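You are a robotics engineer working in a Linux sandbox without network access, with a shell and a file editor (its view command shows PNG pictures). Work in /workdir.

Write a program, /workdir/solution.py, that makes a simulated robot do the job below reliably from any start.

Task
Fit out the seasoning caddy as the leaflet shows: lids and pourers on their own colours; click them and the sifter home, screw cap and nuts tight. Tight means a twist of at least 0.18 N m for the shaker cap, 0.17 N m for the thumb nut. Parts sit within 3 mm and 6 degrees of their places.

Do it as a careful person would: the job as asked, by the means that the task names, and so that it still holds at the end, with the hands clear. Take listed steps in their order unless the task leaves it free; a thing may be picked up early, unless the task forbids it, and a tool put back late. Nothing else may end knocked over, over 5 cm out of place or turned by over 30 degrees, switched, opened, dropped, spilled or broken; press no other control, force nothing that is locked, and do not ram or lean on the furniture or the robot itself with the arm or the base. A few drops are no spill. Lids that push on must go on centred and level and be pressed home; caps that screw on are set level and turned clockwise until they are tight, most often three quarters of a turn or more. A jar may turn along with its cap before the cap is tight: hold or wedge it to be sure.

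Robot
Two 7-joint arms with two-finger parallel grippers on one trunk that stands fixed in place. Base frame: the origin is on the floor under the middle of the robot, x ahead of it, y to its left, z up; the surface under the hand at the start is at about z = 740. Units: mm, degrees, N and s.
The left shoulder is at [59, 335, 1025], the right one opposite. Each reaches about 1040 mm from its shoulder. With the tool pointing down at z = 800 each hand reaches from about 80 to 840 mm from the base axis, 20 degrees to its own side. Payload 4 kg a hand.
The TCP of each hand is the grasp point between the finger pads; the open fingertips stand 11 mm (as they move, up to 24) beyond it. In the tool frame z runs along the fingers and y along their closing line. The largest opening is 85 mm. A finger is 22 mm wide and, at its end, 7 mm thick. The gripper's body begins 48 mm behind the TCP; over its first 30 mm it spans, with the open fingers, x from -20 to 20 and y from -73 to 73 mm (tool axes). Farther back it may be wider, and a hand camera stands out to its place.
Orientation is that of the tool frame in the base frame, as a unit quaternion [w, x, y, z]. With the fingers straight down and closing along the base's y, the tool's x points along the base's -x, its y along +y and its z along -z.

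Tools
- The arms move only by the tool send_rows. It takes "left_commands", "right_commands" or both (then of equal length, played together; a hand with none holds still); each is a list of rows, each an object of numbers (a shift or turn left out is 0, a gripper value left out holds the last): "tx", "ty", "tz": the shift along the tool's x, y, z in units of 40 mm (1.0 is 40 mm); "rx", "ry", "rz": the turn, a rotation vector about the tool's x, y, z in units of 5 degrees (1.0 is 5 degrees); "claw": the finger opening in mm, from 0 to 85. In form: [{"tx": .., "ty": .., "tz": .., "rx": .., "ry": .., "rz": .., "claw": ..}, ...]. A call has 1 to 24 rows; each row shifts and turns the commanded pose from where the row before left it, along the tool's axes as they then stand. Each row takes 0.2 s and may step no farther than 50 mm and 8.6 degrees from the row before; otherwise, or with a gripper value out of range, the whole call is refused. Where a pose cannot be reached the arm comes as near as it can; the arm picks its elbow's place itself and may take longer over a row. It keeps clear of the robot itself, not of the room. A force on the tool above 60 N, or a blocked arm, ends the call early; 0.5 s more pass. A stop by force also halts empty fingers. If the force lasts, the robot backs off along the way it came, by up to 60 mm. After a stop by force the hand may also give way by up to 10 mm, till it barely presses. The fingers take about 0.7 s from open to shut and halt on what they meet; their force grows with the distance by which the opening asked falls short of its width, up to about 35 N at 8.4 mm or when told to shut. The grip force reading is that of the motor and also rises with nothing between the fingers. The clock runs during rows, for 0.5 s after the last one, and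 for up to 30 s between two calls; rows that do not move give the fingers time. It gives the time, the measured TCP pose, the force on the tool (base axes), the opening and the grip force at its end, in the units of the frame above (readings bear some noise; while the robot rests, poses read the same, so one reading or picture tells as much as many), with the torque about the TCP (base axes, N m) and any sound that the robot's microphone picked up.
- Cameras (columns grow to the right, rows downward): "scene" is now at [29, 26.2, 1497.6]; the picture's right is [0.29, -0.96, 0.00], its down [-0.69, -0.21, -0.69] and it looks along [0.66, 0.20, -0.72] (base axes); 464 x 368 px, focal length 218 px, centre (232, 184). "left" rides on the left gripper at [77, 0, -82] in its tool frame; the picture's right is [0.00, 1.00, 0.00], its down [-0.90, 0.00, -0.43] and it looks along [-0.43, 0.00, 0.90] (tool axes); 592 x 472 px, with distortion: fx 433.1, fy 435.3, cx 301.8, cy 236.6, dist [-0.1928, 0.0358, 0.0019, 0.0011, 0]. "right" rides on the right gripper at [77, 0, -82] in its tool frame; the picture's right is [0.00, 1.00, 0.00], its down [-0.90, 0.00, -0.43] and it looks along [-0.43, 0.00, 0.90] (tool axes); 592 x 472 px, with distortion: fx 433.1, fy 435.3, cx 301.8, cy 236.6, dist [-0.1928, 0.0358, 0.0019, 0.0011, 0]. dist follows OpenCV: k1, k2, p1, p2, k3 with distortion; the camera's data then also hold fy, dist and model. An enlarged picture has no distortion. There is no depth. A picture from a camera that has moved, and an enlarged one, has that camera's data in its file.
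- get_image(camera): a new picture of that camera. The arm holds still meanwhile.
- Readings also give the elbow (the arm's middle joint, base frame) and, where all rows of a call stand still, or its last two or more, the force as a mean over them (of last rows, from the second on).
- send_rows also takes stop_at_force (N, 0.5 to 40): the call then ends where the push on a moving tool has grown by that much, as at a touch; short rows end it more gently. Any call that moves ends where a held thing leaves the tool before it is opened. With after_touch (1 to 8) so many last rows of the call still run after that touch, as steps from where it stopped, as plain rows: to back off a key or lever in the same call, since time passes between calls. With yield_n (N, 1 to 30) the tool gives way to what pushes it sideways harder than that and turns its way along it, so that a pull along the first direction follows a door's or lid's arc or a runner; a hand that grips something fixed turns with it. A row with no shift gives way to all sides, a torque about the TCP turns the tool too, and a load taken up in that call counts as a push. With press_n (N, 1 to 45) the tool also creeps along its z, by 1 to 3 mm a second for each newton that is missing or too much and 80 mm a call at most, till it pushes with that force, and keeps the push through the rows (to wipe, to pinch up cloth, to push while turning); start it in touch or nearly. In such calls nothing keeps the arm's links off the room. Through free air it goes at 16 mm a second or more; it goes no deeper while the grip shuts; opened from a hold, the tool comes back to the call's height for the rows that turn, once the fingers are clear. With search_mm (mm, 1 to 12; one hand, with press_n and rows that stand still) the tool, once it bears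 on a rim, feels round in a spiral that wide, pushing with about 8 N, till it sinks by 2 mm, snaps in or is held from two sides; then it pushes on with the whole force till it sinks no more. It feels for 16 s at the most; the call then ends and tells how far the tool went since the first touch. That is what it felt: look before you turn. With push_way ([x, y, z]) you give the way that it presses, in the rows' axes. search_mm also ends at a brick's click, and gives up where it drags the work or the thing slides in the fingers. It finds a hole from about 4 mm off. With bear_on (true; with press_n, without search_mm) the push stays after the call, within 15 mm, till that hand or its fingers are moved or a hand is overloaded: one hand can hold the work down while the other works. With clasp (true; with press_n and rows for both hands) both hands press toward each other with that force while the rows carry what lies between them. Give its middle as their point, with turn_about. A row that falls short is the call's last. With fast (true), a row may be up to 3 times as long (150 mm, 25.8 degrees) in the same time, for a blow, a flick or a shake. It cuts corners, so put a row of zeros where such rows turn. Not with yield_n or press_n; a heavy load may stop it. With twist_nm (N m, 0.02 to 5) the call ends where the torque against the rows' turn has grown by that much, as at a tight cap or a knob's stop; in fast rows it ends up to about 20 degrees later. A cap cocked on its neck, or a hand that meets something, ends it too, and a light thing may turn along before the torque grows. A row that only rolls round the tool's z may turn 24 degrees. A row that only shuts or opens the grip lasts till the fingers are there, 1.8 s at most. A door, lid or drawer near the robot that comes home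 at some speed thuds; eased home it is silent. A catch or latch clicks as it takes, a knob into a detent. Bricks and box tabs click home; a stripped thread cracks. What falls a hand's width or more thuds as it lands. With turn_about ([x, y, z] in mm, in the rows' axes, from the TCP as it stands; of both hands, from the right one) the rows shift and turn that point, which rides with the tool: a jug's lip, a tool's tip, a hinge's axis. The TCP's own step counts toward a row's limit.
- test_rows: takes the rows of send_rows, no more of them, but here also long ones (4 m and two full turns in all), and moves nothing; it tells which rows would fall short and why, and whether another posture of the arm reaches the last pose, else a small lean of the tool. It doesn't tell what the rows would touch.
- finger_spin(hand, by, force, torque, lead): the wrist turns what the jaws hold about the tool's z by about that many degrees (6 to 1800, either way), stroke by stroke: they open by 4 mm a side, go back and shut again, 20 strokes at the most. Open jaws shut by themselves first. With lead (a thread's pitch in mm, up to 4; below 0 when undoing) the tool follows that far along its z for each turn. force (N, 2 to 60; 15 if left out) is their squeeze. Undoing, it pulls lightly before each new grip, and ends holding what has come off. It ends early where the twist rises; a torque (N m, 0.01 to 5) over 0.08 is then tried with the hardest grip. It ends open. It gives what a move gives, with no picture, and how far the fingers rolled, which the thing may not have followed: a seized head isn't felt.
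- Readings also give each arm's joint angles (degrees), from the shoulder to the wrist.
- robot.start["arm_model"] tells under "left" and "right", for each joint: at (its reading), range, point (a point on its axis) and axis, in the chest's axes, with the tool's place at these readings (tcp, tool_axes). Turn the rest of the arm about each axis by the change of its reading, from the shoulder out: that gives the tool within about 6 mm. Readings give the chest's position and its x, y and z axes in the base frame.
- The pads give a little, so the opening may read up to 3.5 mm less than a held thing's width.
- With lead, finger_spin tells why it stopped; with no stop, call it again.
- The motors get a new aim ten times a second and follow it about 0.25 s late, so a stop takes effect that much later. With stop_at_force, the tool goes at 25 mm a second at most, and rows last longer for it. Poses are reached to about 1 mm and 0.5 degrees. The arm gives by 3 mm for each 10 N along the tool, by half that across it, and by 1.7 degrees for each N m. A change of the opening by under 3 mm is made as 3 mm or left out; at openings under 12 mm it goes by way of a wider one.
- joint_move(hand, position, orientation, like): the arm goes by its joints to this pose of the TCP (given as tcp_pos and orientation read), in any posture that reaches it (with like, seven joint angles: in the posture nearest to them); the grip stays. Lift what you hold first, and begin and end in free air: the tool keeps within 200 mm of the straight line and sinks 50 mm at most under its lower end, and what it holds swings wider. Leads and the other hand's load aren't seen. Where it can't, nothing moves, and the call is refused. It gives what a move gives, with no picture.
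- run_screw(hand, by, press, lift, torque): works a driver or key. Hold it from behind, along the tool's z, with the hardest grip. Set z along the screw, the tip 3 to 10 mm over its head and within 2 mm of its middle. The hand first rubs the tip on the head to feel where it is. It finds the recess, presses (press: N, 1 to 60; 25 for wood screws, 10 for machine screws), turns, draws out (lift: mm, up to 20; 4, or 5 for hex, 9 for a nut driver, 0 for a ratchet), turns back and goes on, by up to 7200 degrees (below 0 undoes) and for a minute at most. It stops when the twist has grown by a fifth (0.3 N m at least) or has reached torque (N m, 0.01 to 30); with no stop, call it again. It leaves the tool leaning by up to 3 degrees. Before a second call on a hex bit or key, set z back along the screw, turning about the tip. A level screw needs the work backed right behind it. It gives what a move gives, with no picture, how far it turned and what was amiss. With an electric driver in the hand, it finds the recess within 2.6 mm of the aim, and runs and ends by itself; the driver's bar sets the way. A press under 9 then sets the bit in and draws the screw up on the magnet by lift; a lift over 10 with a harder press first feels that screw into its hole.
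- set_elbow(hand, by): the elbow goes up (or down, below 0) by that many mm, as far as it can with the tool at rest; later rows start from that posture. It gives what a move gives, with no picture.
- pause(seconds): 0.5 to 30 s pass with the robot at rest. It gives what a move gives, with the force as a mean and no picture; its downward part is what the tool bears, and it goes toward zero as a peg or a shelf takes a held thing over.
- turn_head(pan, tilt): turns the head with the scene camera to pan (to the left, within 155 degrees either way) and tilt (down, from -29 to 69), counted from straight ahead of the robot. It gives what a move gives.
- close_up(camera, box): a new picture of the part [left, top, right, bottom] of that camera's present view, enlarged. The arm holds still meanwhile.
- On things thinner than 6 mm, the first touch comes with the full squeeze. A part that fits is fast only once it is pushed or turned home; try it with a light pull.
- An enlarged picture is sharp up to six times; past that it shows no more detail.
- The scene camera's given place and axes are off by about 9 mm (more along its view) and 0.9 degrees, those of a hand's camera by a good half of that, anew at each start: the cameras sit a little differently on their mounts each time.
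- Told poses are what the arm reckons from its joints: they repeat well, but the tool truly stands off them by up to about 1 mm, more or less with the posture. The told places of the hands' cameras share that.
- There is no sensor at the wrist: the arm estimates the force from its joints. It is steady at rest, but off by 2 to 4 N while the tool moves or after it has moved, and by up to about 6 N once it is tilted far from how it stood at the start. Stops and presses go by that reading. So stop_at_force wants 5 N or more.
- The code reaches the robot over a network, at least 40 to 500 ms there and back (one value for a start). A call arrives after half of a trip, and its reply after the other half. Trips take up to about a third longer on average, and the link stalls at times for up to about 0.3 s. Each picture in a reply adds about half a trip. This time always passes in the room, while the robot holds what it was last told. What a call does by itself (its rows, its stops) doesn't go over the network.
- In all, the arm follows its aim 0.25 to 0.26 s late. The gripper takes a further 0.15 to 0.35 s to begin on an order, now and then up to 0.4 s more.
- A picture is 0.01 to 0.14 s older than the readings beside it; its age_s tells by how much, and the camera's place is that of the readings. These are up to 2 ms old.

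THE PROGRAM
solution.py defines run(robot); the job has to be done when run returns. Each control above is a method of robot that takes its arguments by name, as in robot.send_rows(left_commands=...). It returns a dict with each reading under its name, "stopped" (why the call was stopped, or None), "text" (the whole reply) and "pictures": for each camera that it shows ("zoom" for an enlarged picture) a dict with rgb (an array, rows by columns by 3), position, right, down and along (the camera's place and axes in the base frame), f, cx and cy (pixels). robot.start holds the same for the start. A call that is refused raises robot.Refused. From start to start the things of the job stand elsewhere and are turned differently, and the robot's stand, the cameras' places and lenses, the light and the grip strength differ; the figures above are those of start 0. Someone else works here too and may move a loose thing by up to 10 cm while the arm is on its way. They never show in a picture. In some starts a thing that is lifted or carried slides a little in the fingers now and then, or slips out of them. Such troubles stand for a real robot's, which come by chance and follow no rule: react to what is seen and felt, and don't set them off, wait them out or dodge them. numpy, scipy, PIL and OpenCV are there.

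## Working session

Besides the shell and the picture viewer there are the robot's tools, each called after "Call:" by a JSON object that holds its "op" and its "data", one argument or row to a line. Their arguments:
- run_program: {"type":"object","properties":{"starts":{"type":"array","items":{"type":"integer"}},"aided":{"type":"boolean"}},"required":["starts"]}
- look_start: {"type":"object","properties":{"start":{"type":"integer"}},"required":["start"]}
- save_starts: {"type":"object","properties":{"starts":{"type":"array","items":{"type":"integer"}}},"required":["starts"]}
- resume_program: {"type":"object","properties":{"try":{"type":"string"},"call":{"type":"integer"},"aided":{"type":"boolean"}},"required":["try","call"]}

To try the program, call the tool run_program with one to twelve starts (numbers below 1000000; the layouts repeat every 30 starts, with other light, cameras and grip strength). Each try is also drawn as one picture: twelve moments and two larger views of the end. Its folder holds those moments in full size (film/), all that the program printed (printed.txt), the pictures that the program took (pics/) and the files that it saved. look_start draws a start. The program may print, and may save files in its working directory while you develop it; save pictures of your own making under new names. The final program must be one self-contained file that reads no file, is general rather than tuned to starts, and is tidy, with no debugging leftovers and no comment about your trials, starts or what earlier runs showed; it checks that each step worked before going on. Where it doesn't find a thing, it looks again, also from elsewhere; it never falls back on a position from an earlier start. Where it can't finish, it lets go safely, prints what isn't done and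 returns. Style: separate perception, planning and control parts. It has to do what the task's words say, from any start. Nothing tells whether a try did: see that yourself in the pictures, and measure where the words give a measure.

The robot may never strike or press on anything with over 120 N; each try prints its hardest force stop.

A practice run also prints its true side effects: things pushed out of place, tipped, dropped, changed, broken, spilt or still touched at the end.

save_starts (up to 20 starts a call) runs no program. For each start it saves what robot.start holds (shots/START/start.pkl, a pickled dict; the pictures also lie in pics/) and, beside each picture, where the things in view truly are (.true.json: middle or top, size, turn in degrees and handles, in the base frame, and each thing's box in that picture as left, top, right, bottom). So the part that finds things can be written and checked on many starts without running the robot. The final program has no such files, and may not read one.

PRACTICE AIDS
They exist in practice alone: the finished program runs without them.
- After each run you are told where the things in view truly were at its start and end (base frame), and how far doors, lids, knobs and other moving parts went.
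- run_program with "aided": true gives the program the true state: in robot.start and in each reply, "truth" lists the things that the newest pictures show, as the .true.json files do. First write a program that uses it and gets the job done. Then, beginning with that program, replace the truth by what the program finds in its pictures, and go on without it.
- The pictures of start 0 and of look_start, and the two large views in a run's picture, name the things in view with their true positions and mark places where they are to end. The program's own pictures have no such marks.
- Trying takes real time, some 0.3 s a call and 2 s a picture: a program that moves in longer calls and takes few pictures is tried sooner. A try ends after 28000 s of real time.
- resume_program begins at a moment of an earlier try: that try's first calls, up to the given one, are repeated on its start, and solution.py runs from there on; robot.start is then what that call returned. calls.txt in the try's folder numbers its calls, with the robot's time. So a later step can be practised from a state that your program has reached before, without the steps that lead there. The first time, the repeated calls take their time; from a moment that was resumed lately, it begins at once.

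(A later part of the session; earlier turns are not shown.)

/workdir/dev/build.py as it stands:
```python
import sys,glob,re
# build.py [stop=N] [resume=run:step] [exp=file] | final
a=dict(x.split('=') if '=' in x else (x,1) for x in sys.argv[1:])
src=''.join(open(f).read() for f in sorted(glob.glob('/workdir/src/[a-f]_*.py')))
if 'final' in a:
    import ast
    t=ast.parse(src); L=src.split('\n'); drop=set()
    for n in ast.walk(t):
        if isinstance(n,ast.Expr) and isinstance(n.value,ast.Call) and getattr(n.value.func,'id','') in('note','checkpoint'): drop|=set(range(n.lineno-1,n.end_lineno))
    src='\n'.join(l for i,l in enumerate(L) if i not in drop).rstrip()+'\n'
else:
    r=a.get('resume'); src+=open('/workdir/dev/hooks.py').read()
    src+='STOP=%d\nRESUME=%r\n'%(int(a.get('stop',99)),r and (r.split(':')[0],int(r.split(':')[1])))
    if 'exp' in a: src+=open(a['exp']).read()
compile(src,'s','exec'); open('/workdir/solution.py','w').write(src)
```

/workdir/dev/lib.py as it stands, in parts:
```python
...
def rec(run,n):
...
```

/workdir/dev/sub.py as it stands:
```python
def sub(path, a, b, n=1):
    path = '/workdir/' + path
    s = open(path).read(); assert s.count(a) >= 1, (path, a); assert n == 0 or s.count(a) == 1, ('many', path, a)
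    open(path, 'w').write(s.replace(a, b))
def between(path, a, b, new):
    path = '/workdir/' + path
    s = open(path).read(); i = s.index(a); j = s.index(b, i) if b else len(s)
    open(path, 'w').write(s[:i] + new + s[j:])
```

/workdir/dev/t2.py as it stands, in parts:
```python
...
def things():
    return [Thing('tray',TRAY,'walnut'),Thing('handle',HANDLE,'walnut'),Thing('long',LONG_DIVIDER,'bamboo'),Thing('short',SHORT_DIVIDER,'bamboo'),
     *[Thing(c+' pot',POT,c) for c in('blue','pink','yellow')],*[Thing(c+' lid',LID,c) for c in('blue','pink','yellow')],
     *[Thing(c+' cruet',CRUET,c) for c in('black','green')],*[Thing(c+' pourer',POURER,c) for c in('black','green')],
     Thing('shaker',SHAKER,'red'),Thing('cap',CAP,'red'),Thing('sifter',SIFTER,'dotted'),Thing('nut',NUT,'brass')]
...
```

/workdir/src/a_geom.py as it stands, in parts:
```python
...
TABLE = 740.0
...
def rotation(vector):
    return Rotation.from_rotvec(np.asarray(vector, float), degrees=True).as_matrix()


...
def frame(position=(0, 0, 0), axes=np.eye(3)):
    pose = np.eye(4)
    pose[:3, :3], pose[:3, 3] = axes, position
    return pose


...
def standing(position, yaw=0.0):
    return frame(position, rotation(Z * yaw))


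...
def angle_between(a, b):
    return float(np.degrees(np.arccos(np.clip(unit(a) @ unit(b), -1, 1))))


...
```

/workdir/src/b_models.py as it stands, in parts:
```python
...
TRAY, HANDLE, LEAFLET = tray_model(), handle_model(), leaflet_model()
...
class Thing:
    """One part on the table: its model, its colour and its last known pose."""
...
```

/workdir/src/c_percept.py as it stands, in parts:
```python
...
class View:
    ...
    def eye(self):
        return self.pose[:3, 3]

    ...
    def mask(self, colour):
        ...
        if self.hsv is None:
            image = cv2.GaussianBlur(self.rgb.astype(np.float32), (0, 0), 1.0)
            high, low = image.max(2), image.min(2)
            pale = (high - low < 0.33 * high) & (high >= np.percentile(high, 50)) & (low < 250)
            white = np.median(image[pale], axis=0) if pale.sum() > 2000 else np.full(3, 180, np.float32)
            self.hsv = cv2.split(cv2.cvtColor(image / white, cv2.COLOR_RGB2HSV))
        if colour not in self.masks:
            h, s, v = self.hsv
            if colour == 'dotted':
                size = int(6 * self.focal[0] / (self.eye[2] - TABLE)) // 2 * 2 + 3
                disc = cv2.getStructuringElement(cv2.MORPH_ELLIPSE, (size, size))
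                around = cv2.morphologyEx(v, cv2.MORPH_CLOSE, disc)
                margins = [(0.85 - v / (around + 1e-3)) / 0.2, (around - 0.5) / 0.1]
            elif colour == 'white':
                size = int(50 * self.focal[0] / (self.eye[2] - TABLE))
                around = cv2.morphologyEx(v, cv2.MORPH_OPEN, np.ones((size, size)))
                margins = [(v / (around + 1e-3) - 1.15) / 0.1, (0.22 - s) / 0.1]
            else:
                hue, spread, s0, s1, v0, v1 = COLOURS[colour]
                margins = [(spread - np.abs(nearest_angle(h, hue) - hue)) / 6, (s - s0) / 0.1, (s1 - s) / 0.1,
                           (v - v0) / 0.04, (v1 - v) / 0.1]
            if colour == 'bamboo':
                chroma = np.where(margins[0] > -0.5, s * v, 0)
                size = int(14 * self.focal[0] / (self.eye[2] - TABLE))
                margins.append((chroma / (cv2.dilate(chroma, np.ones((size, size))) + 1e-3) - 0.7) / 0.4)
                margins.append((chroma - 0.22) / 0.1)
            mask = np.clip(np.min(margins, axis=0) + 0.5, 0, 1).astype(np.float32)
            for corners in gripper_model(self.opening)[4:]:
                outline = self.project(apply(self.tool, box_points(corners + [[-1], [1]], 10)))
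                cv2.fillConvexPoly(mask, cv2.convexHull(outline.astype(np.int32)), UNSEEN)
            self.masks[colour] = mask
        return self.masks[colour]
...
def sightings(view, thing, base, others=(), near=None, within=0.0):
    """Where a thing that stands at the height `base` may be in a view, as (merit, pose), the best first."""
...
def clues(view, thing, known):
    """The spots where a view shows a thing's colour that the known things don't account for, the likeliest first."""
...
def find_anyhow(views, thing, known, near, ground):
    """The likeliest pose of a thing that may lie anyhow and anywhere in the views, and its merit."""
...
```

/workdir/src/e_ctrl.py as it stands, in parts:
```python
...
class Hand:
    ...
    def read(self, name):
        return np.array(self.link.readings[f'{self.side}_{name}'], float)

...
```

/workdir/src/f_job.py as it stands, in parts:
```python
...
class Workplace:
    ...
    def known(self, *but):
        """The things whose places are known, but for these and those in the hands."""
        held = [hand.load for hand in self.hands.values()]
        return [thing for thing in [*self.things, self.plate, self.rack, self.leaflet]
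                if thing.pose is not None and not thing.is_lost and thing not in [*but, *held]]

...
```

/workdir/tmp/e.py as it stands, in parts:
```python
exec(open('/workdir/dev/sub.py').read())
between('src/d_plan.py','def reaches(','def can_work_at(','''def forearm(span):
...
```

```bash
cd /workdir && cat dev/sub.py && grep -n "SIFTER" src/*.py | head -20 && for r in 042_start75 033_start7 039_start36 039_start39 040_start42; do echo $r; grep "hunt sifter" runs/$r/log.txt | cut -c1-220; done
```

```text
def sub(path, a, b, n=1):
    path = '/workdir/' + path
    s = open(path).read(); assert s.count(a) >= 1, (path, a); assert n == 0 or s.count(a) == 1, ('many', path, a)
    open(path, 'w').write(s.replace(a, b))
def between(path, a, b, new):
    path = '/workdir/' + path
    s = open(path).read(); i = s.index(a); j = s.index(b, i) if b else len(s)
    open(path, 'w').write(s[:i] + new + s[j:])
src/b_models.py:225:SIFTER = Lathe([(0, 0), (16.3, 0), (18.6, 2.4), (18.6, 7), (21.5, 7), (21.5, 10.5), (20.5, 11.3), (0, 11.3)])
src/c_percept.py:283:        holes, between = (np.vstack([circle(int(r * 3)) * r for r in radii]) + Z * SIFTER.height
src/d_plan.py:243:GRIPS = {POT: (56, 45), CRUET: (54, 45), SHAKER: (54, 45), POURER: (25.4, 8.5), LID: (18, 12.5), SIFTER: (43, 6),
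src/d_plan.py:249:          SIFTER: ((9, 43),), CAP: ((11, 51.4),), NUT: ((8, 24.4),)}
src/d_plan.py:494:        if self.model in (LID, SIFTER, LONG_DIVIDER, SHORT_DIVIDER):
src/f_job.py:21:                         Thing('sifter', SIFTER, 'dotted')]
src/f_job.py:575:        depth, top, opening = {POURER: (8, 20.3, 13), SIFTER: (7, 11.3, 13), LID: (6.7, 25.5, 0)}[closure.model]
042_start75
[326 p70 670s] hunt sifter [701.26 335.9  760.  ] 5 0.09 [780.64 373.62 746.89] 25.00 []
[340 p75 702s] hunt sifter [761.91 123.04 760.  ] 5 0.09 [619.12  60.65 772.88] 38.25 []
[353 p80 735s] hunt sifter [627.61 285.6  760.  ] 5 0.05 [400.71 298.04 766.47] 75.57 []
[367 p85 770s] hunt sifter [612.39 124.53 760.  ] 5 0.10 [494.5  286.15 762.69] 42.53 []
[383 p91 803s] hunt sifter [622.42 348.9  760.  ] 5 0.11 [702.53 217.03 829.98] 41.76 []
[398 p96 839s] hunt sifter [627.75 -93.46 760.  ] 5 0.05 [820.97  16.91 836.76] 70.11 []
[416 p102 881s] hunt sifter [629.79 -26.57 760.  ] 5 0.05 [ 638.82 -189.41  748.99] 33.48 []
[435 p108 922s] hunt sifter [762.53 365.38 760.  ] 5 0.18 [638.75 279.26 802.76] 148.40 []
[446 p113 949s] hunt sifter [636.88 276.24 797.  ] 5 0.06 [768.44 361.12 777.94] 29.46 []
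[461 p118 982s] hunt sifter [698.72 165.07 760.  ] 5 0.12 [773.08 348.7  761.27] 50.80 []
[481 p125 1024s] hunt sifter [627.28 286.36 760.  ] 5 0.09 [716.71 173.58 793.88] 29.19 []
[497 p130 1059s] hunt sifter [ 396.77 -115.47  760.  ] 5 0.08 [593.61 -80.07 768.62] 43.00 []
[514 p135 1096s] hunt sifter [759.02 363.28 760.  ] 5 0.25 [637.97 279.21 799.12] 130.93 []
[528 p140 1130s] hunt sifter [633.64 276.49 794.69] 5 0.08 [719.17 178.5  798.5 ] 37.65 []
[541 p145 1164s] hunt sifter [612.39 124.53 760.  ] 5 0.06 [492.01 294.58 758.4 ] 54.98 []
[557 p151 1198s] hunt sifter [622.68 351.72 760.  ] 5 0.07 [776.55 375.6  754.2 ] 36.09 []
[573 p156 1232s] hunt sifter [583.91 -52.8  760.  ] 5 0.05 [442.95 180.98 751.86] 46.58 []
[589 p161 1273s] hunt sifter [601.18  37.57 760.  ] 5 0.12 [689.03 140.89 793.18] 146.82 []
[608 p167 1316s] hunt sifter [ 629.86 -201.11  760.  ] 5 0.15 [729.38 -12.16 820.73] 99.93 []
[630 p174 1360s] hunt sifter [627.54 285.2  760.  ] 5 0.07 [441.96 206.85 797.08] 62.42 []
[646 p179 1394s] hunt sifter [ 397.75 -114.43  760.  ] 5 0.08 [594.34 -79.27 767.  ] 45.96 []
[662 p184 1430s] hunt sifter [759.72 363.54 760.  ] 5 0.23 [639.08 283.83 799.45] 124.07 []
[675 p189 1460s] hunt sifter [634.57 280.49 795.66] 5 0.09 [714.92 185.67 804.44] 21.61 []
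[689 p194 1494s] hunt sifter [612.39 124.53 760.  ] 5 0.12 [505.74 275.94 762.83] 44.53 []
[706 p200 1529s] hunt sifter [622.88 350.02 760.  ] 5 0.10 [774.15 475.28 795.42] 35.70 []
[722 p205 1564s] hunt sifter [584.77 -53.34 760.  ] 5 0.05 [443.91 187.93 753.41] 53.02 []
[738 p210 1603s] hunt sifter [602.53  39.01 760.  ] 5 0.09 [478.21 150.08 831.18] 50.52 []
[758 p216 1650s] hunt sifter [425.61 144.88 760.  ] 5 0.08 [588.53  55.03 801.07] 56.63 []
[779 p223 1690s] hunt sifter [762.09 121.43 760.  ] 5 0.11 [617.31  61.07 769.88] 39.10 []
[793 p228 1722s] hunt sifter [763.  345.3 760. ] 5 0.12 [577.43 355.73 801.35] 123.02 []
[806 p233 1755s] hunt sifter [698.78 333.   760.  ] 5 0.09 [780.37 375.84 742.7 ] 9.53 []
[820 p238 1789s] hunt sifter [612.39 124.53 760.  ] 5 0.09 [492.35 289.49 763.66] 41.75 []
[836 p244 1821s] hunt sifter [547.07 199.33 760.  ] 5 0.05 [541.    80.46 770.03] 114.58 []
[849 p249 1852s] hunt sifter [623.38 348.39 760.  ] 5 0.13 [692.   187.56 783.59] 39.66 []
[865 p254 1887s] hunt sifter [627.94 -93.48 760.  ] 5 0.17 [801.64   7.31 856.95] 33.67 []
[883 p260 1925s] hunt sifter [621.44 284.87 760.  ] 5 0.09 [506.34 180.31 815.49] 90.00 []
[900 p265 1960s] hunt sifter [628.11 -25.05 760.  ] 5 0.05 [ 637.32 -187.75  754.15] 31.41 []
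[915 p270 1995s] hunt sifter [425.55 147.38 760.  ] 5 0.04 [392.77  59.89 807.75] 43.11 []
033_start7
[282 p60 460s] hunt sifter [ 483.5  -119.33  760.  ] 5 0.40 [ 483.61 -116.78  740.  ] 0.00 []
039_start36
[401 p82 743s] hunt sifter [495.53 -21.34 760.  ] 5 0.45 [488.51 -21.87 740.  ] 0.00 []
039_start39
[593 p124 1016s] hunt sifter [601.08  53.22 760.  ] 5 0.11 [798.91  78.29 756.08] 47.32 []
[609 p129 1046s] hunt sifter [ 395.19 -201.88  760.  ] 5 0.26 [516.41 -45.87 763.86] 111.61 []
[623 p134 1080s] hunt sifter [546.96 -15.71 760.  ] 5 0.33 [526.54 -36.49 740.  ] 0.00 []
040_start42
[384 p78 707s] hunt sifter [ 424.65 -158.22  760.  ] 5 0.37 [ 482.57 -168.72  740.  ] 0.00 []
```

```bash
cd /workdir && sed -n 330,745p src/f_job.py
```

```text
                hand = self.hands[plan.pick.side]
                if self.pick(thing, plan.pick, True):
                    self.put_down(self.hand_over(hand, plan) if plan.taker else hand, plan.rest)
                    pose, merit = self.hunt(thing, thing.middle)
                    thing.is_lost = merit < SURE
                    if not thing.is_lost:
                        thing.pose, thing.base = pose, pose[2, 3]
                return
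            neighbour = self.in_the_way_of(thing)
            if neighbour:
                self.rescue(neighbour)
                return
        raise Trouble(f'there is no way to grip the {thing.name}')

    def in_the_way_of(self, thing):
        """The nearest loose part that stands close by a fallen one, if any."""
        surface = KDTree(obstacle_points([thing]))
        gaps = {other: surface.query(obstacle_points([other]))[0].min() for other in self.known(thing)
                if other in self.things[1:] and other.is_upright and not other.carrier and not thing.is_upright}
        return min((other for other in gaps if gaps[other] < 25), key=gaps.get, default=None)

    def is_in_reach(self, thing, plan):
        """Whether the arms would get through a rescue, the ways over the other things included."""
        moves = [(plan.pick, thing.pose, plan.rest)]
        if plan.taker:
            moves = [(plan.pick, thing.pose, plan.meeting), (plan.taker, plan.meeting, plan.rest)]
        for grasp, *poses in moves:
            first, last = (pose @ grasp.pose for pose in poses)
            bodies = [(gripper_model(grasp.width), np.eye(4)), (bounds(thing.model)[None], inverse(grasp.pose))]
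            way = plan_way(grasp.side, shifted(first, Z * 25), shifted(last, Z * 25), bodies,
                           self.obstacles(thing), self.ground)
            if not self.hands[grasp.side].can_follow([backed_off(first, 80), first, *way, last, backed_off(last, 80)]):
                return False
        return True

    def hand_over(self, giver, plan):
        """Passes the held thing to the other hand, and returns that."""
        thing, taker, tool = giver.load, self.hands[plan.taker.side], plan.meeting @ plan.taker.pose
        self.travel(giver, plan.meeting @ inverse(giver.grip))
        self.fly(taker, backed_off(tool, 90), plan.taker.opening)
        taker.go(backed_off(tool, 40), 15)
        taker.go(tool, 6, stop_at_force=12)
        taker.claw(0)
        note('taken over', taker.opening, taker.read('force'), giver.read('force'))
        if not taker.holds(plan.taker):
            raise Trouble(f'the {thing.name} could not be handed over')
        giver.claw(giver.grasp.opening)
        giver.load = None
        taker.take_on(thing, plan.taker, inverse(plan.taker.pose), plan.rest)
        giver.go(backed_off(giver.aim, 90), 10)
        return taker

    def draw_back(self):
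        """Takes both hands up and out of the work; a thing that is still held stays in the fingers."""
        for hand in sorted(self.hands.values(), key=lambda hand: hand.load is not None):
            hand.resync()
            if hand.load and not hand.holds(hand.grasp):
                hand.load.pose, hand.load.is_lost, hand.load = hand.aim @ hand.grip, True, None
            if hand.load and hand.aim[2, 3] < TABLE + 240:
                hand.move(shifted(hand.aim, Z * 50), 8)
            elif not hand.load and clearance(gripper_model(hand.opening), hand.aim, self.obstacles()) < 20:
                hand.claw(hand.opening + 10)
                hand.move(backed_off(hand.aim, 70), 8)

    def let_go(self):
        """Puts what is still held back where it was taken from."""
        self.draw_back()
        for hand in self.hands.values():
            if hand.load:
                self.put_down(hand, hand.origin)


# ====================================================================== the job: the leaflet's steps

class Job(Workplace):
    """Fits out the caddy."""

    def cells(self):
        """Each jar's place in the tray."""
        return {jar: frame((x, y, FLOOR)) for row, y in ((self.back_row, CELL_Y), (self.pots, -CELL_Y))
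                for jar, x in zip(row, (-CELL_X, 0, CELL_X))}

    def steps(self):
        """The leaflet's steps in their order, each as the part, what fits it, and where."""
        cells = self.cells()
        return [(self.long, self.fit_divider, standing(Z * FLOOR)),
                *((short, self.fit_divider, standing((x, 0, FLOOR), 90)) for short, x in zip(self.shorts, (-36, 36))),
                *((jar, self.stand_jar, cells[jar]) for jar in self.back_row),
                *((stopper, self.click_on, jar) for stopper, jar in zip(self.stoppers, self.back_row)),
                (self.cap, self.screw_cap, self.back_row[2]),
                *((pot, self.stand_jar, cells[pot]) for pot in self.pots),
                *((lid, self.click_on, pot) for lid, pot in zip(self.lids, self.pots)),
                (self.handle, self.fit_handle, frame(Z * WALL)),
                *((nut, self.screw_nut, end) for nut, end in zip(self.nuts, (-1, 1)))]

    def carry_out(self, thing, step, where):
        """Does a step. After a setback it draws back, takes stock and tries again, unless the same one keeps coming."""
        setbacks = Counter()
        while setbacks.total() < 8 and max(setbacks.values(), default=0) < 4:
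            try:
                if setbacks:
                    self.let_go()
                    self.check_tray()
                return step(thing, where)
            except Trouble as trouble:
                note('TROUBLE', trouble)
                print(f'Setback with the {thing.name}: {trouble}.')
                setbacks[str(trouble)] += 1
        raise Trouble(f'the {thing.name} could not be fitted')

    def leave(self):
        """Puts down what is still held, and takes both hands clear."""
        self.let_go()
        for hand in self.hands.values():
            self.park(hand)

    # ---------------------------------------------------------------- dividers and jars

    def side_view(self, point, way, lean, distance):
        """A picture by the right hand of what the left one holds, laid onto the tray that it shows as well."""
        pose = camera_toward(point, distance, pointing(heading(self.tray.pose[:3, 1]) + way + 180, lean))
        if np.linalg.norm(self.right.aim - pose) > 10:
            self.right.move(pose, 45, claw=85)
        if not self.right.is_at(pose, 80):
            note('SIDE VIEW MISSED', self.right.pose[:3, 3] - pose[:3, 3])
            self.right.unfold(parking('right'))
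            self.right.move(pose, 45, claw=85)
        view = self.right.look()
        self.left.check_load()
        self.left.load.pose = self.left.pose @ self.left.grip
        others = [*self.known(self.tray), self.left.load]
        seen = fit_pose(TRAY, self.tray.pose, [view], (2.5, 2.5, 2, 0.3, 0.3, 0.4), others)[0]
        note('side view', seen[:3, 3] - self.tray.position)
        view.move_by(self.tray.pose @ inverse(seen))
        return view

    def fit_divider(self, divider, place):
        """The other hand checks how the divider lies in the fingers, and then how it sits in the tray."""
        hand, goal = self.take(divider, self.tray.pose @ place, ['left'], (0, 10, 20))
        place = inverse(self.tray.pose) @ goal
        for _ in range(3):
            goal = self.bring(hand, self.tray.pose @ place, self.tray, 64)
            seen, support = self.sight_divider(divider, goal, hand.pose @ hand.grip, (0, 8, 16))
            slide = inverse(divider.pose) @ seen
            if support < 0.35 or slide[2, 3] < -8:
                raise Trouble('it has slid in the fingers')
            hand.grip = hand.grip @ frame(slide[:3, 3] * (1, 0, 1), rotation(rotation_vector(slide[:3, :3]) * Y))
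            if self.slot_in(hand, goal):
                seen, support = self.sight_divider(divider, goal, goal, (0, -8, -16))
                if support > 0.3 and apply(seen, divider.model.patch)[:, 2].max() < goal[2, 3] + DIVIDER_HEIGHT + 8:
                    break
            note('SLOT FAILED')
            hand.resync()
            hand.move(shifted(hand.aim, Z * (goal[2, 3] + 64 - (hand.aim @ hand.grip)[2, 3])), 5)
        else:
            raise Trouble('it did not go into its slot')
        self.release(hand, goal)
        divider.mount_on(self.tray)
        self.check_tray()

    def sight_divider(self, divider, goal, pose, sinkings):
        view = self.side_view(goal[:3, 3] + Z * 45, 45, 70, 300)
        return divider_seen(view, divider, pose, self.known(), sinkings)

    def slot_in(self, hand, goal):
        """Feels the held divider into its slot. Returns whether the hand got all the way down."""
        for stage in slotting(hand.load.model):
            tools = [goal @ pose @ inverse(hand.grip) for pose in stage]
            stopped = hand.move(tools[-1], 1.5, 0.4, via=tools[:-1], touching=True, stop_at_force=12)
            height, reached = stage[-1][2, 3], (inverse(goal) @ hand.pose @ hand.grip)[2, 3]
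            note('slide to', stage[-1][:3, 3], (inverse(goal) @ hand.pose @ hand.grip)[:3, 3], hand.read('force'))
            if reached > max(height + 2.5, 6) or stopped and height > 3:
                return False
        return True

    def stand_jar(self, jar, place):
        hand, goal = self.take(jar, self.tray.pose @ place, ['right', 'left'], range(0, 55, 5))
        goal = self.bring(hand, goal, self.tray, 52)
        self.lower(hand, goal, 8, 2.5)
        self.release(hand, goal)
        jar.is_lost = not self.refresh(jar, hand.look(), 2.0, 0.22)
        if jar.is_lost:
            raise Trouble('it does not stand in its cell')
        jar.mount_on(self.tray)

    def measure_jars(self):
        """Returns how far each jar in the tray is from the middle of its cell, in the base frame."""
        view, misses = self.check_tray(), {}
        for jar, cell in self.cells().items():
            if jar.carrier and self.refresh(jar, view, 2.5, 0.3):
                misses[jar] = (jar.position - apply(self.tray.pose, cell[:3, 3])) * (1, 1, 0)
        note('jars', *[miss[:2] for miss in misses.values()])
        return misses

    def centre_jars(self):
        """Slides each closed jar that stands off its place there. Returns the misses that are left."""
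        for _ in range(3):
            misses = self.measure_jars()
            astray = [jar for jar, miss in misses.items() if jar.riders and np.linalg.norm(miss) > 1.8]
            if not astray:
                return misses
            for jar in astray:
                self.slide(jar, -misses[jar])
        return self.measure_jars()

    def slide(self, jar, by):
        """Slides a jar over the tray's floor, by its closure."""
        hand, closure = self.left, jar.riders[-1]
        width, height = GRIPS[closure.model]
        spot = closure.position + Z * (height + fingertip(width))
        grip = plan_upright(spot, width + 12, self.obstacles(jar, *jar.riders))
        self.travel(hand, backed_off(grip, 40), width + 12)
        hand.go(grip, 6, stop_at_force=10)
        hand.claw(0)
        hand.move(shifted(grip, by), 1, touching=True)
        hand.claw(width + 12)
        hand.go(backed_off(hand.aim, 40), 10)
        jar.move_to(shifted(jar.pose, by))

    def check_jars(self):
        """The last check: each jar has to be seen standing on its place."""
        misses = self.centre_jars()
        for jar in self.cells():
            if jar not in misses or np.linalg.norm(misses[jar]) > 3:
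                raise Trouble(f'the {jar.name} does not stand on its place')

    # ---------------------------------------------------------------- closures

    def set_on(self, closure, jar, height, entry):
        """Lays a closure loosely on its jar, where it rests at about that height."""
        hand, goal = self.take(closure, frame(jar.position + Z * height), ['left', 'right'], range(0, 45, 5))
        goal = self.bring(hand, goal, jar, entry)
        self.lower(hand, goal)
        self.release(hand, goal)
        closure.mount_on(jar)

    def confirm_on(self, closure, view):
        """Measures a closure that was laid on, and gives it up for lost if the view doesn't show it there."""
        if not self.refresh(closure, view, 1.5, 0.25):
            closure.unmount()
            closure.is_lost = True
            raise Trouble('it does not lie where it was put')

    def click_on(self, closure, jar):
        """Presses a closure home with the fingertips, till its click is heard."""
        depth, top, opening = {POURER: (8, 20.3, 13), SIFTER: (7, 11.3, 13), LID: (6.7, 25.5, 0)}[closure.model]
        hand, seat = self.left, jar.model.height - depth
        if not closure.carrier:
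            self.link.sounds.clear()
            self.set_on(closure, jar, seat + 1.5, depth + 6)
        touch = plan_upright(closure.position + Z * (top + fingertip(opening)), opening, self.obstacles(closure, jar))
        self.travel(hand, backed_off(touch, 50), 60)
        before = closure.position
        self.confirm_on(closure, hand.look())
        touch = shifted(touch, closure.position - before)
        hand.claw(opening)
        hand.go(backed_off(touch, 5), 10)
        for push in range(4, 30, 4):
            hand.move(hand.pressing(touch, push), 2, touching=True)
            note('press', push, hand.pose[:3, 3] - touch[:3, 3], hand.read('force'))
            if hand.read('force')[2] > (14 if self.has_clicked() else 34):
                break
        hand.move(touch, 3, touching=True)
        hand.go(backed_off(touch, 25), 10)
        hand.claw(60)
        if not self.has_clicked():
            raise Trouble('it did not click home')
        closure.pose = frame(jar.position + Z * seat)

    def has_clicked(self):
        return [sound for sound in self.link.sounds if sound in ('snap', 'pop')][-1:] == ['snap']

    def screw_cap(self, cap, shaker):
        if not cap.carrier:
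            self.set_on(cap, shaker, 74.5, 17)
            self.confirm_on(cap, self.look_down(self.left, cap.position, 260))
            self.run_down(cap)
        self.tighten(cap, shaker)
        self.centre_jars()

    def run_down(self, cap):
        """Spins the cap down its thread; a light push keeps the jar from turning along."""
        hand, yaw = self.left, bearing('left', cap.position) + 300
        for _ in range(3):
            grip = frame(cap.position + Z * (10 + fingertip(51.4)), pointing(yaw))
            self.travel(hand, backed_off(grip, 30), 64)
            hand.go(grip, 8, stop_at_force=12)
            hand.claw(0)
            hand.move(hand.pressing(grip, 9), 3, touching=True)
            end = shifted(turned(grip, -Z * 250, grip[:3, 3]), -Z * 250 / 360 * 3)
            hand.move(hand.pressing(end, 9), 3, 20, touching=True)
            note('spun', hand.pose[:3, 3] - grip[:3, 3], hand.read('force'))
            hand.move(end, 3, touching=True)
            hand.claw(64)
            cap.pose = shifted(cap.pose, -Z * 2)
            hand.go(backed_off(end, 30), 10)

    def tighten(self, cap, shaker):
        """The right hand holds the jar and feels the twist, while the left one turns till its fingers slip."""
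        left, right = self.left, self.right
        cap.pose = frame(shaker.position + Z * 68.5)
        self.measure_jars()
        hold = plan_hold(shaker, self.obstacles(shaker, *shaker.riders))
        if hold is None:
            raise Trouble('there is no way to hold the shaker')
        grip = frame(shaker.position + Z * (81 + fingertip(51.4)), pointing(heading(hold[:3, 2]) + 220))
        self.fly(left, backed_off(grip, 170), 64)
        self.fly(right, backed_off(hold, 70), 66)
        right.go(backed_off(hold, 30), 10)
        right.go(hold, 5, stop_at_force=10)
        right.claw(0)
        left.go(backed_off(grip, 30), 20)
        left.go(grip, 5, stop_at_force=10)
        tight_strokes = 0
        for _ in range(12):
            twist = left.wind_up(shaker.position, 70, 48.5, 64, right)
            note('twist', twist)
            tight_strokes += twist > 0.27
            if tight_strokes == 2:
                break
        left.go(backed_off(left.aim, 170), 20)
        right.claw(66)
        right.go(backed_off(hold, 70), 10)
        if tight_strokes < 2:
            raise Trouble('it did not get tight')

    # ---------------------------------------------------------------- handle and nuts

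    def fit_handle(self, handle, place):
        """The hand that holds the handle can't see its feet, so the other one sights them onto the studs."""
        if not self.left.load:
            self.centre_jars()
        hand, goal = self.take(handle, self.tray.pose @ place, ['left'], (0, 10, 20, 30))
        goal = self.bring(hand, goal, self.tray, 24)
        holes = np.array([X, -X]) * STUD_X
        for _ in range(3):
            self.sight_handle(hand)
            miss = apply(inverse(goal) @ handle.pose, holes) - holes
            note('holes', miss[0], miss[1])
            hand.go(shifted(goal, Z * 22) @ inverse(hand.grip), 4, turn_step=1)
            if np.abs(miss[:, :2]).max() < 2.5:
                break
        else:
            raise Trouble('its holes could not be lined up with the studs')
        self.feel_onto_studs(hand, shifted(goal, Z * 10.5))
        self.lower(hand, goal)
        self.release(hand, goal)
        handle.mount_on(self.tray)

    def feel_onto_studs(self, hand, pose):
        """Rubs the handle's feet lightly over the studs in a spiral, so that each hole drops over its own."""
        tool = pose @ inverse(hand.grip)
        spiral = [shifted(tool, 2.6 * np.sqrt(share) * circle(1, 1260 * share)[0]) for share in np.linspace(0, 1, 43)]
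        hand.glide(tool, 1.2, via=spiral, touching=True)
        note('spiral', (hand.pose @ hand.grip - pose)[:3, 3], hand.read('force'))

    def sight_handle(self, holder):
        """Measures the held handle against the tray, which each of the views shows with it."""
        views = [self.side_view(apply(self.tray.pose, np.array([end * STUD_X, 0, 48])), *lookout)
                 for end, *lookout in ((1, 97, 55, 260), (1, 42, 60, 260), (-1, 32, 70, 330))]
        self.park(self.right)
        self.handle.pose = fit_pose(HANDLE, self.handle.pose, views, (2.5, 2.5, 2.5, 1.5, 1.5, 0.7),
                                    self.known(self.tray), self.handle.pose @ frame(Z * 50))[0]
        holder.grip = inverse(holder.aim) @ self.handle.pose

    def screw_nut(self, nut, end):
        """Spins a nut down with a light squeeze, then winds it up with a firmer one till the fingers slip."""
        hand = self.left
        if not nut.carrier:
            if not hand.load:
                self.check_tray()
            hand, goal = self.take(nut, self.tray.pose @ frame((end * STUD_X, 0, 43)), ['left'], (0, 5, 10, 15))
            goal = self.bring(hand, goal, self.tray, 12)
            self.lower(hand, goal, 3)
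            self.release(hand, goal)
            nut.mount_on(self.tray)
        axes = pointing(heading(-end * self.tray.pose[:3, 0]), -10)
        middle = frame(np.array([*nut.position[:2], TABLE + 46]) - axes[:, 2] * fingertip(24.4), axes)
        self.travel(hand, backed_off(middle, 60), 32)
        self.confirm_on(nut, hand.look())
        hand.go(middle, 6, stop_at_force=10)
        tight_strokes = 0
        for strokes in (10, 10, 10, 3, 1, 1, 3, 3, 3, 3):
            hand.go(turned(middle, Z * 40, nut.position), 4)
            for _ in range(strokes):
                hand.ratchet(nut.position, 80, 22.0, 31.0)
            nut.pose = shifted(nut.pose, -Z * min(strokes * 0.2, nut.position[2] - TABLE - WALL - 3))
            seen = fit_pose(NUT, nut.pose, [hand.look()], (0.3, 0.3, 2, 0, 0, 0))[0]
            note('nut', seen[:3, 3] - self.tray.position, hand.read('force'), truth_of('caddy'))
            if seen[2, 3] < TABLE + WALL + 5.5 and nut.position[2] < TABLE + WALL + 3.1:
                hand.go(turned(middle, Z * 14, nut.position), 4)
                tight_strokes += hand.wind_up(nut.position, 28, 0, 31, hand) > 0.21
            if tight_strokes == 2:
                hand.go(backed_off(hand.aim, 80), 10)
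                return
        raise Trouble('it did not get tight')


def run(robot):
    job, done = Job(robot), 0
    try:
        job.take_stock()
        for thing, step, where in job.steps():
            checkpoint(job, thing)
            job.carry_out(thing, step, where)
            done += 1
        checkpoint(job, None)
        job.check_jars()
        print('The caddy is fitted out.')
    except Trouble as trouble:
        left_over = ', '.join(thing.name for thing, *_ in job.steps()[done:]) or 'the last check'
        print(f'Stopped: {trouble}. Not done: {left_over}.')
    try:
        job.leave()
    except Trouble as trouble:
        print(f'The hands are not clear: {trouble}.')
```

```bash
cd /workdir && cp -r src /tmp/src_before_sifter && cat > /tmp/p1.py <<'EOF'
exec(open('/workdir/dev/sub.py').read())
between('src/c_percept.py', "            if colour == 'dotted':\n                size", "            else:\n                hue, spread",
"""            per_mm = self.focal[0] / (self.eye[2] - TABLE)
            if colour in ('dotted', 'white'):
                disc = cv2.getStructuringElement(cv2.MORPH_ELLIPSE, (int(3 * per_mm) * 2 + 3,) * 2)
                filled = cv2.morphologyEx(v, cv2.MORPH_CLOSE, disc)
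            if colour == 'dotted':
                margins = [(0.85 - v / (filled + 1e-3)) / 0.2, (filled - 0.5) / 0.1]
            elif colour == 'white':
                pale, window = ((s < 0.22) & (v > 0.55)).astype(np.float32), (int(130 * per_mm),) * 2
                table = cv2.blur(v * pale, window) / (cv2.blur(pale, window) + 1e-3)
                margins = [(filled / (table + 1e-3) - 1.15) / 0.1, (0.22 - s) / 0.1, (filled - 0.55) / 0.1]
""")
sub('src/c_percept.py', "size = int(14 * self.focal[0] / (self.eye[2] - TABLE))", "size = int(14 * per_mm)")
EOF
python3 /tmp/p1.py && sed -n 60,95p src/c_percept.py && grep -n "class Ground" -A32 src/d_plan.py && grep -n "^class Thing" -A60 src/b_models.py | head -70; grep -n "leaflet\|^\[.*found" runs/042_start75/log.txt | head -30
```

```text
    def mask(self, colour):
        """How well each pixel has that colour, from 0 to 1; the grey table sets the white point."""
        if self.hsv is None:
            image = cv2.GaussianBlur(self.rgb.astype(np.float32), (0, 0), 1.0)
            high, low = image.max(2), image.min(2)
            pale = (high - low < 0.33 * high) & (high >= np.percentile(high, 50)) & (low < 250)
            white = np.median(image[pale], axis=0) if pale.sum() > 2000 else np.full(3, 180, np.float32)
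            self.hsv = cv2.split(cv2.cvtColor(image / white, cv2.COLOR_RGB2HSV))
        if colour not in self.masks:
            h, s, v = self.hsv
            per_mm = self.focal[0] / (self.eye[2] - TABLE)
            if colour in ('dotted', 'white'):
                disc = cv2.getStructuringElement(cv2.MORPH_ELLIPSE, (int(3 * per_mm) * 2 + 3,) * 2)
                filled = cv2.morphologyEx(v, cv2.MORPH_CLOSE, disc)
            if colour == 'dotted':
                margins = [(0.85 - v / (filled + 1e-3)) / 0.2, (filled - 0.5) / 0.1]
            elif colour == 'white':
                pale, window = ((s < 0.22) & (v > 0.55)).astype(np.float32), (int(130 * per_mm),) * 2
                table = cv2.blur(v * pale, window) / (cv2.blur(pale, window) + 1e-3)
                margins = [(filled / (table + 1e-3) - 1.15) / 0.1, (0.22 - s) / 0.1, (filled - 0.55) / 0.1]
            else:
                hue, spread, s0, s1, v0, v1 = COLOURS[colour]
                margins = [(spread - np.abs(nearest_angle(h, hue) - hue)) / 6, (s - s0) / 0.1, (s1 - s) / 0.1,
                           (v - v0) / 0.04, (v1 - v) / 0.1]
            if colour == 'bamboo':
                chroma = np.where(margins[0] > -0.5, s * v, 0)
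                size = int(14 * per_mm)
                margins.append((chroma / (cv2.dilate(chroma, np.ones((size, size))) + 1e-3) - 0.7) / 0.4)
                margins.append((chroma - 0.22) / 0.1)
            mask = np.clip(np.min(margins, axis=0) + 0.5, 0, 1).astype(np.float32)
            for corners in gripper_model(self.opening)[4:]:
                outline = self.project(apply(self.tool, box_points(corners + [[-1], [1]], 10)))
                cv2.fillConvexPoly(mask, cv2.convexHull(outline.astype(np.int32)), UNSEEN)
            self.masks[colour] = mask
        return self.masks[colour]
137:class Ground:
138-    """The part of the table that the things were found on, as a grid."""
139-
140-    PITCH = 15.0
141-
142-    def __init__(self, things):
143-        places = np.array([thing.position[:2] for thing in things])
144-        self.low, self.high = places.min(0) - (10, 90), places.max(0) + (0, 90)
145-        self.nodes = np.stack(np.meshgrid(*map(np.arange, self.low, self.high, [self.PITCH] * 2)), -1).reshape(-1, 2)
146-        self.links = KDTree(self.nodes).sparse_distance_matrix(KDTree(self.nodes), 1.5 * self.PITCH).tocsr()
147-
148-    def contains(self, points, margin):
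149-        return bool(((points[..., :2] > self.low - margin) & (points[..., :2] < self.high + margin)).all())
150-
151-    def may_bear(self, spot):
152-        """Whether a thing may have rolled to a spot without leaving the table."""
153-        return bool(((spot[:2] > self.low - 100) & (spot[:2] < self.high + (190, 100))).all())
154-
155-    def room(self, points):
156-        """For each node the distance to the nearest thing."""
157-        return KDTree(points[:, :2]).query(self.nodes)[0]
158-
159-    def track(self, start, goal, points):
160-        """A way between two spots that passes over free table where it can, and keeps off the front edge."""
161-        cost = 1 + np.clip(40 - self.room(points), 0, 30) / 6 + np.clip(self.low[0] + 40 - self.nodes[:, 0], 0, 40) / 15
162-        first, node = KDTree(self.nodes).query([start, goal])[1]
163-        before = csgraph.dijkstra(self.links.multiply(cost), indices=first, return_predecessors=True)[1]
164-        track = [goal]
165-        while node != first and before[node] != first:
166-            node = before[node]
167-            track.append(self.nodes[node])
168-        track = np.array([start, *reversed(track)])
169-        for _ in range(4):
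230:class Thing:
231-    """One part on the table: its model, its colour and its last known pose."""
232-
233-    def __init__(self, name, model, colour):
234-        self.name, self.model, self.colour, self.pose = name, model, colour, None
235-        self.base = TABLE + (RACK_FLOOR if colour == 'bamboo' else 0)      # the height that it stands at
236-        self.is_lost = False
237-        self.carrier, self.riders = None, []                               # what it is fitted to, and the reverse
238-
239-    @property
240-    def position(self):
241-        return self.pose[:3, 3]
242-
243-    @property
244-    def middle(self):
245-        return apply(self.pose, bounds(self.model).mean(0))
246-
247-    @property
248-    def is_upright(self):
249-        return self.pose[2, 2] > 0.9999
250-
251-    def joined(self):
252-        """The riders that can't shift on this thing."""
253-        return [rider for rider in self.riders if self.model is not TRAY or rider.colour == 'bamboo']
254-
255-    def move_to(self, pose):
256-        for rider in self.riders:
257-            rider.move_to(pose @ inverse(self.pose) @ rider.pose)
258-        self.pose = pose
259-
260-    def mount_on(self, carrier):
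261-        self.carrier = carrier
262-        carrier.riders.append(self)
263-
264-    def unmount(self):
265-        if self.carrier:
266-            self.carrier.riders.remove(self)
267-        self.carrier = None
268-
269-
3:[7 p1 15s] found tray 0.47 [578.5  211.22 740.  ] 86.37
20:[40 p15 74s] found short divider 0.80 [590.96 488.24 746.  ] 12.60
21:[40 p15 74s] found thumb nut 0.79 [657.29 626.05 740.  ] 0.00
22:[40 p15 74s] found thumb nut 0.76 [607.87 620.56 740.  ] 0.00
23:[40 p15 74s] found long divider 0.74 [599.53 447.27 746.  ] 12.63
24:[40 p15 74s] found short divider 0.73 [582.16 529.3  746.  ] 12.41
25:[40 p15 74s] found pink pot 0.72 [710.7  -38.09 740.  ] 0.00
26:[40 p15 74s] found sifter 0.71 [ 488.26 -190.68  740.  ] 0.00
27:[40 p15 74s] found cap 0.70 [785.04 610.66 740.  ] 0.00
28:[40 p15 74s] found handle 0.67 [748.03 235.59 740.  ] 90.77
29:[40 p15 74s] found blue lid 0.66 [ 572.17 -116.39  740.  ] 0.00
30:[40 p15 74s] found yellow lid 0.65 [575.09 -24.22 740.  ] 0.00
31:[40 p15 74s] found green pourer 0.62 [ 457.19 -131.71  740.  ] 0.00
32:[40 p15 74s] found black pourer 0.61 [466.44 -39.76 740.  ] 0.00
33:[40 p15 74s] found yellow pot 0.57 [ 672.74 -132.28  740.  ] 0.00
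34:[40 p15 74s] found green cruet 0.55 [798.92   9.64 740.  ] 0.00
35:[40 p15 74s] found pink lid 0.54 [ 588.15 -225.92  740.  ] 0.00
36:[40 p15 74s] found black cruet 0.51 [ 771.82 -126.31  740.  ] 0.00
37:[40 p15 74s] found shaker 0.51 [ 892.58 -133.86  740.  ] 0.00
38:[40 p15 74s] found blue pot 0.49 [ 663.   -258.29  740.  ] 0.00
39:[40 p15 74s] leaflet 126.21 [43.84 74.45  6.  ] [791.88 310.05 746.  ] -2.48
133:[176 p41 411s] found black cruet 0.41 [ 747.07 -184.37  740.  ] 0.00
148:[194 p45 442s] found green cruet 0.44 [797.     5.26 740.  ] 0.00
295:[461 p118 982s] TROUBLE the sifter was not found
358:[608 p167 1316s] TROUBLE the sifter was not found
421:[758 p216 1650s] TROUBLE the sifter was not found
490:[915 p270 1995s] TROUBLE the sifter was not found
```

```bash
cd /workdir && cat > /tmp/p2.py <<'EOF'
exec(open('/workdir/dev/sub.py').read())
between('src/c_percept.py', "def likely_spots(", "def find_anyhow(",
'''def likely_spots(views, thing, known, near, ground):
    """The clues on the table in all views, without repeats; those that are close to `near` come earlier."""
    ranks = [(index + np.linalg.norm((spot - near)[:2]) / 50, *spot) for view in views
             for index, spot in enumerate(clues(view, thing, known))]
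    if thing.colour == 'dotted':                           # its holes tell more than its colour does
        ranks += [(-merit, *pose[:2, 3], TABLE + 10) for view in views
                  for merit, pose in sightings(view, thing, TABLE, known) if merit > 0.4]
    spots = []
    for spot in (np.array(rank[1:]) for rank in sorted(ranks)):
        if ground.may_bear(spot) and all(np.linalg.norm(spot - other) > 25 for other in spots):
            spots.append(spot)
    return spots


''')
EOF
python3 /tmp/p2.py && cat > /tmp/t1.py <<'EOF'
exec(open('/workdir/dev/lib.py').read())
class G:
    def may_bear(self, s): return 300<s[0]<1100 and -400<s[1]<750
def test(run, last, spot, leaflet=None):
    views=[rec(run,n) for n in range(last-4,last+1)]
    th=views[-1].things; s=th[10]; known=[t for t in th if t is not s]
    if leaflet is not None:
        l=Thing('l',LEAFLET,'printed'); l.pose=standing(leaflet[:3],leaflet[3])@frame(axes=rotation(Y*30)); known.append(l)
    t=time.time(); p,m=find_anyhow(views,s,known,np.array(spot,float),G())
    print(run,last,spot,round(m,2),p[:3,3],round(angle_between(p[:3,2],Z)),round(time.time()-t))
L=(791.88,310.05,746,-2.48)
v=rec('042_start75',65); s=v.things[10]; known=[t for t in v.things if t is not s]
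print(np.round(likely_spots([v],s,known,s.position,G())[:4]))
test('042_start75',118,(698,165,760),L)
test('042_start75',75,(761,123,760),L)
test('042_start75',85,(612,124,760),L)
test('042_start75',108,(762,365,760),L)
test('042_start75',96,(627,-93,760),L)
test('033_start7',60,(483,-119,760))
test('039_start36',82,(495,-21,760))
test('039_start39',124,(601,53,760))
test('039_start39',129,(395,-201,760))
test('039_start39',134,(547,-15,760))
test('040_start42',78,(424,-158,760))
EOF
python3 /tmp/t1.py
```

```text
[[706. 158. 750.]
 [842. 113. 760.]
 [729. 405. 760.]
 [699. 105. 760.]]
042_start75 118 (698, 165, 760) 0.53 [705.37 158.16 740.  ] 0 10
042_start75 75 (761, 123, 760) 0.57 [705.4  158.07 740.  ] 0 10
042_start75 85 (612, 124, 760) 0.57 [705.19 157.88 740.  ] 0 9
042_start75 108 (762, 365, 760) 0.5 [705.28 157.81 740.  ] 0 9
042_start75 96 (627, -93, 760) 0.42 [703.82 158.81 754.1 ] 172 8
033_start7 60 (483, -119, 760) 0.5 [ 483.52 -116.73  740.  ] 0 8
039_start36 82 (495, -21, 760) 0.56 [488.51 -21.89 740.  ] 0 9
039_start39 124 (601, 53, 760) 0.58 [526.76 -36.3  740.  ] 0 8
039_start39 129 (395, -201, 760) 0.58 [526.55 -36.63 740.  ] 0 9
039_start39 134 (547, -15, 760) 0.57 [526.61 -36.44 740.  ] 0 8
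040_start42 78 (424, -158, 760) 0.41 [ 482.5  -168.64  740.  ] 0 8
```

```bash
cd /workdir && python3 dev/build.py final && python3 dev/lint.py; awk 'length>120' solution.py; wc -l solution.py; head -30 solution.py; grep -n "note(\|checkpoint\|truth" solution.py; cp solution.py /tmp/final_v1.py
```

```text
UNUSED run
UNUSED GLOBAL run
['open']
2384 solution.py
"""Fits out the seasoning caddy: dividers, jars, their closures, the handle and its nuts.

Sections: geometry, models of the parts, perception, planning, control, and the job itself.
Lengths are in mm, angles in degrees; a pose is a 4 x 4 matrix.
"""
import contextlib
import functools
import itertools
import re
from collections import Counter, namedtuple

import cv2
import numpy as np
from scipy.sparse import csgraph
from scipy.spatial import ConvexHull, KDTree
from scipy.spatial.transform import Rotation

TABLE = 740.0
X, Y, Z = np.eye(3)


# ====================================================================== geometry

def rotation(vector):
    return Rotation.from_rotvec(np.asarray(vector, float), degrees=True).as_matrix()


def rotation_vector(matrix):
    return Rotation.from_matrix(matrix).as_rotvec(degrees=True)
```

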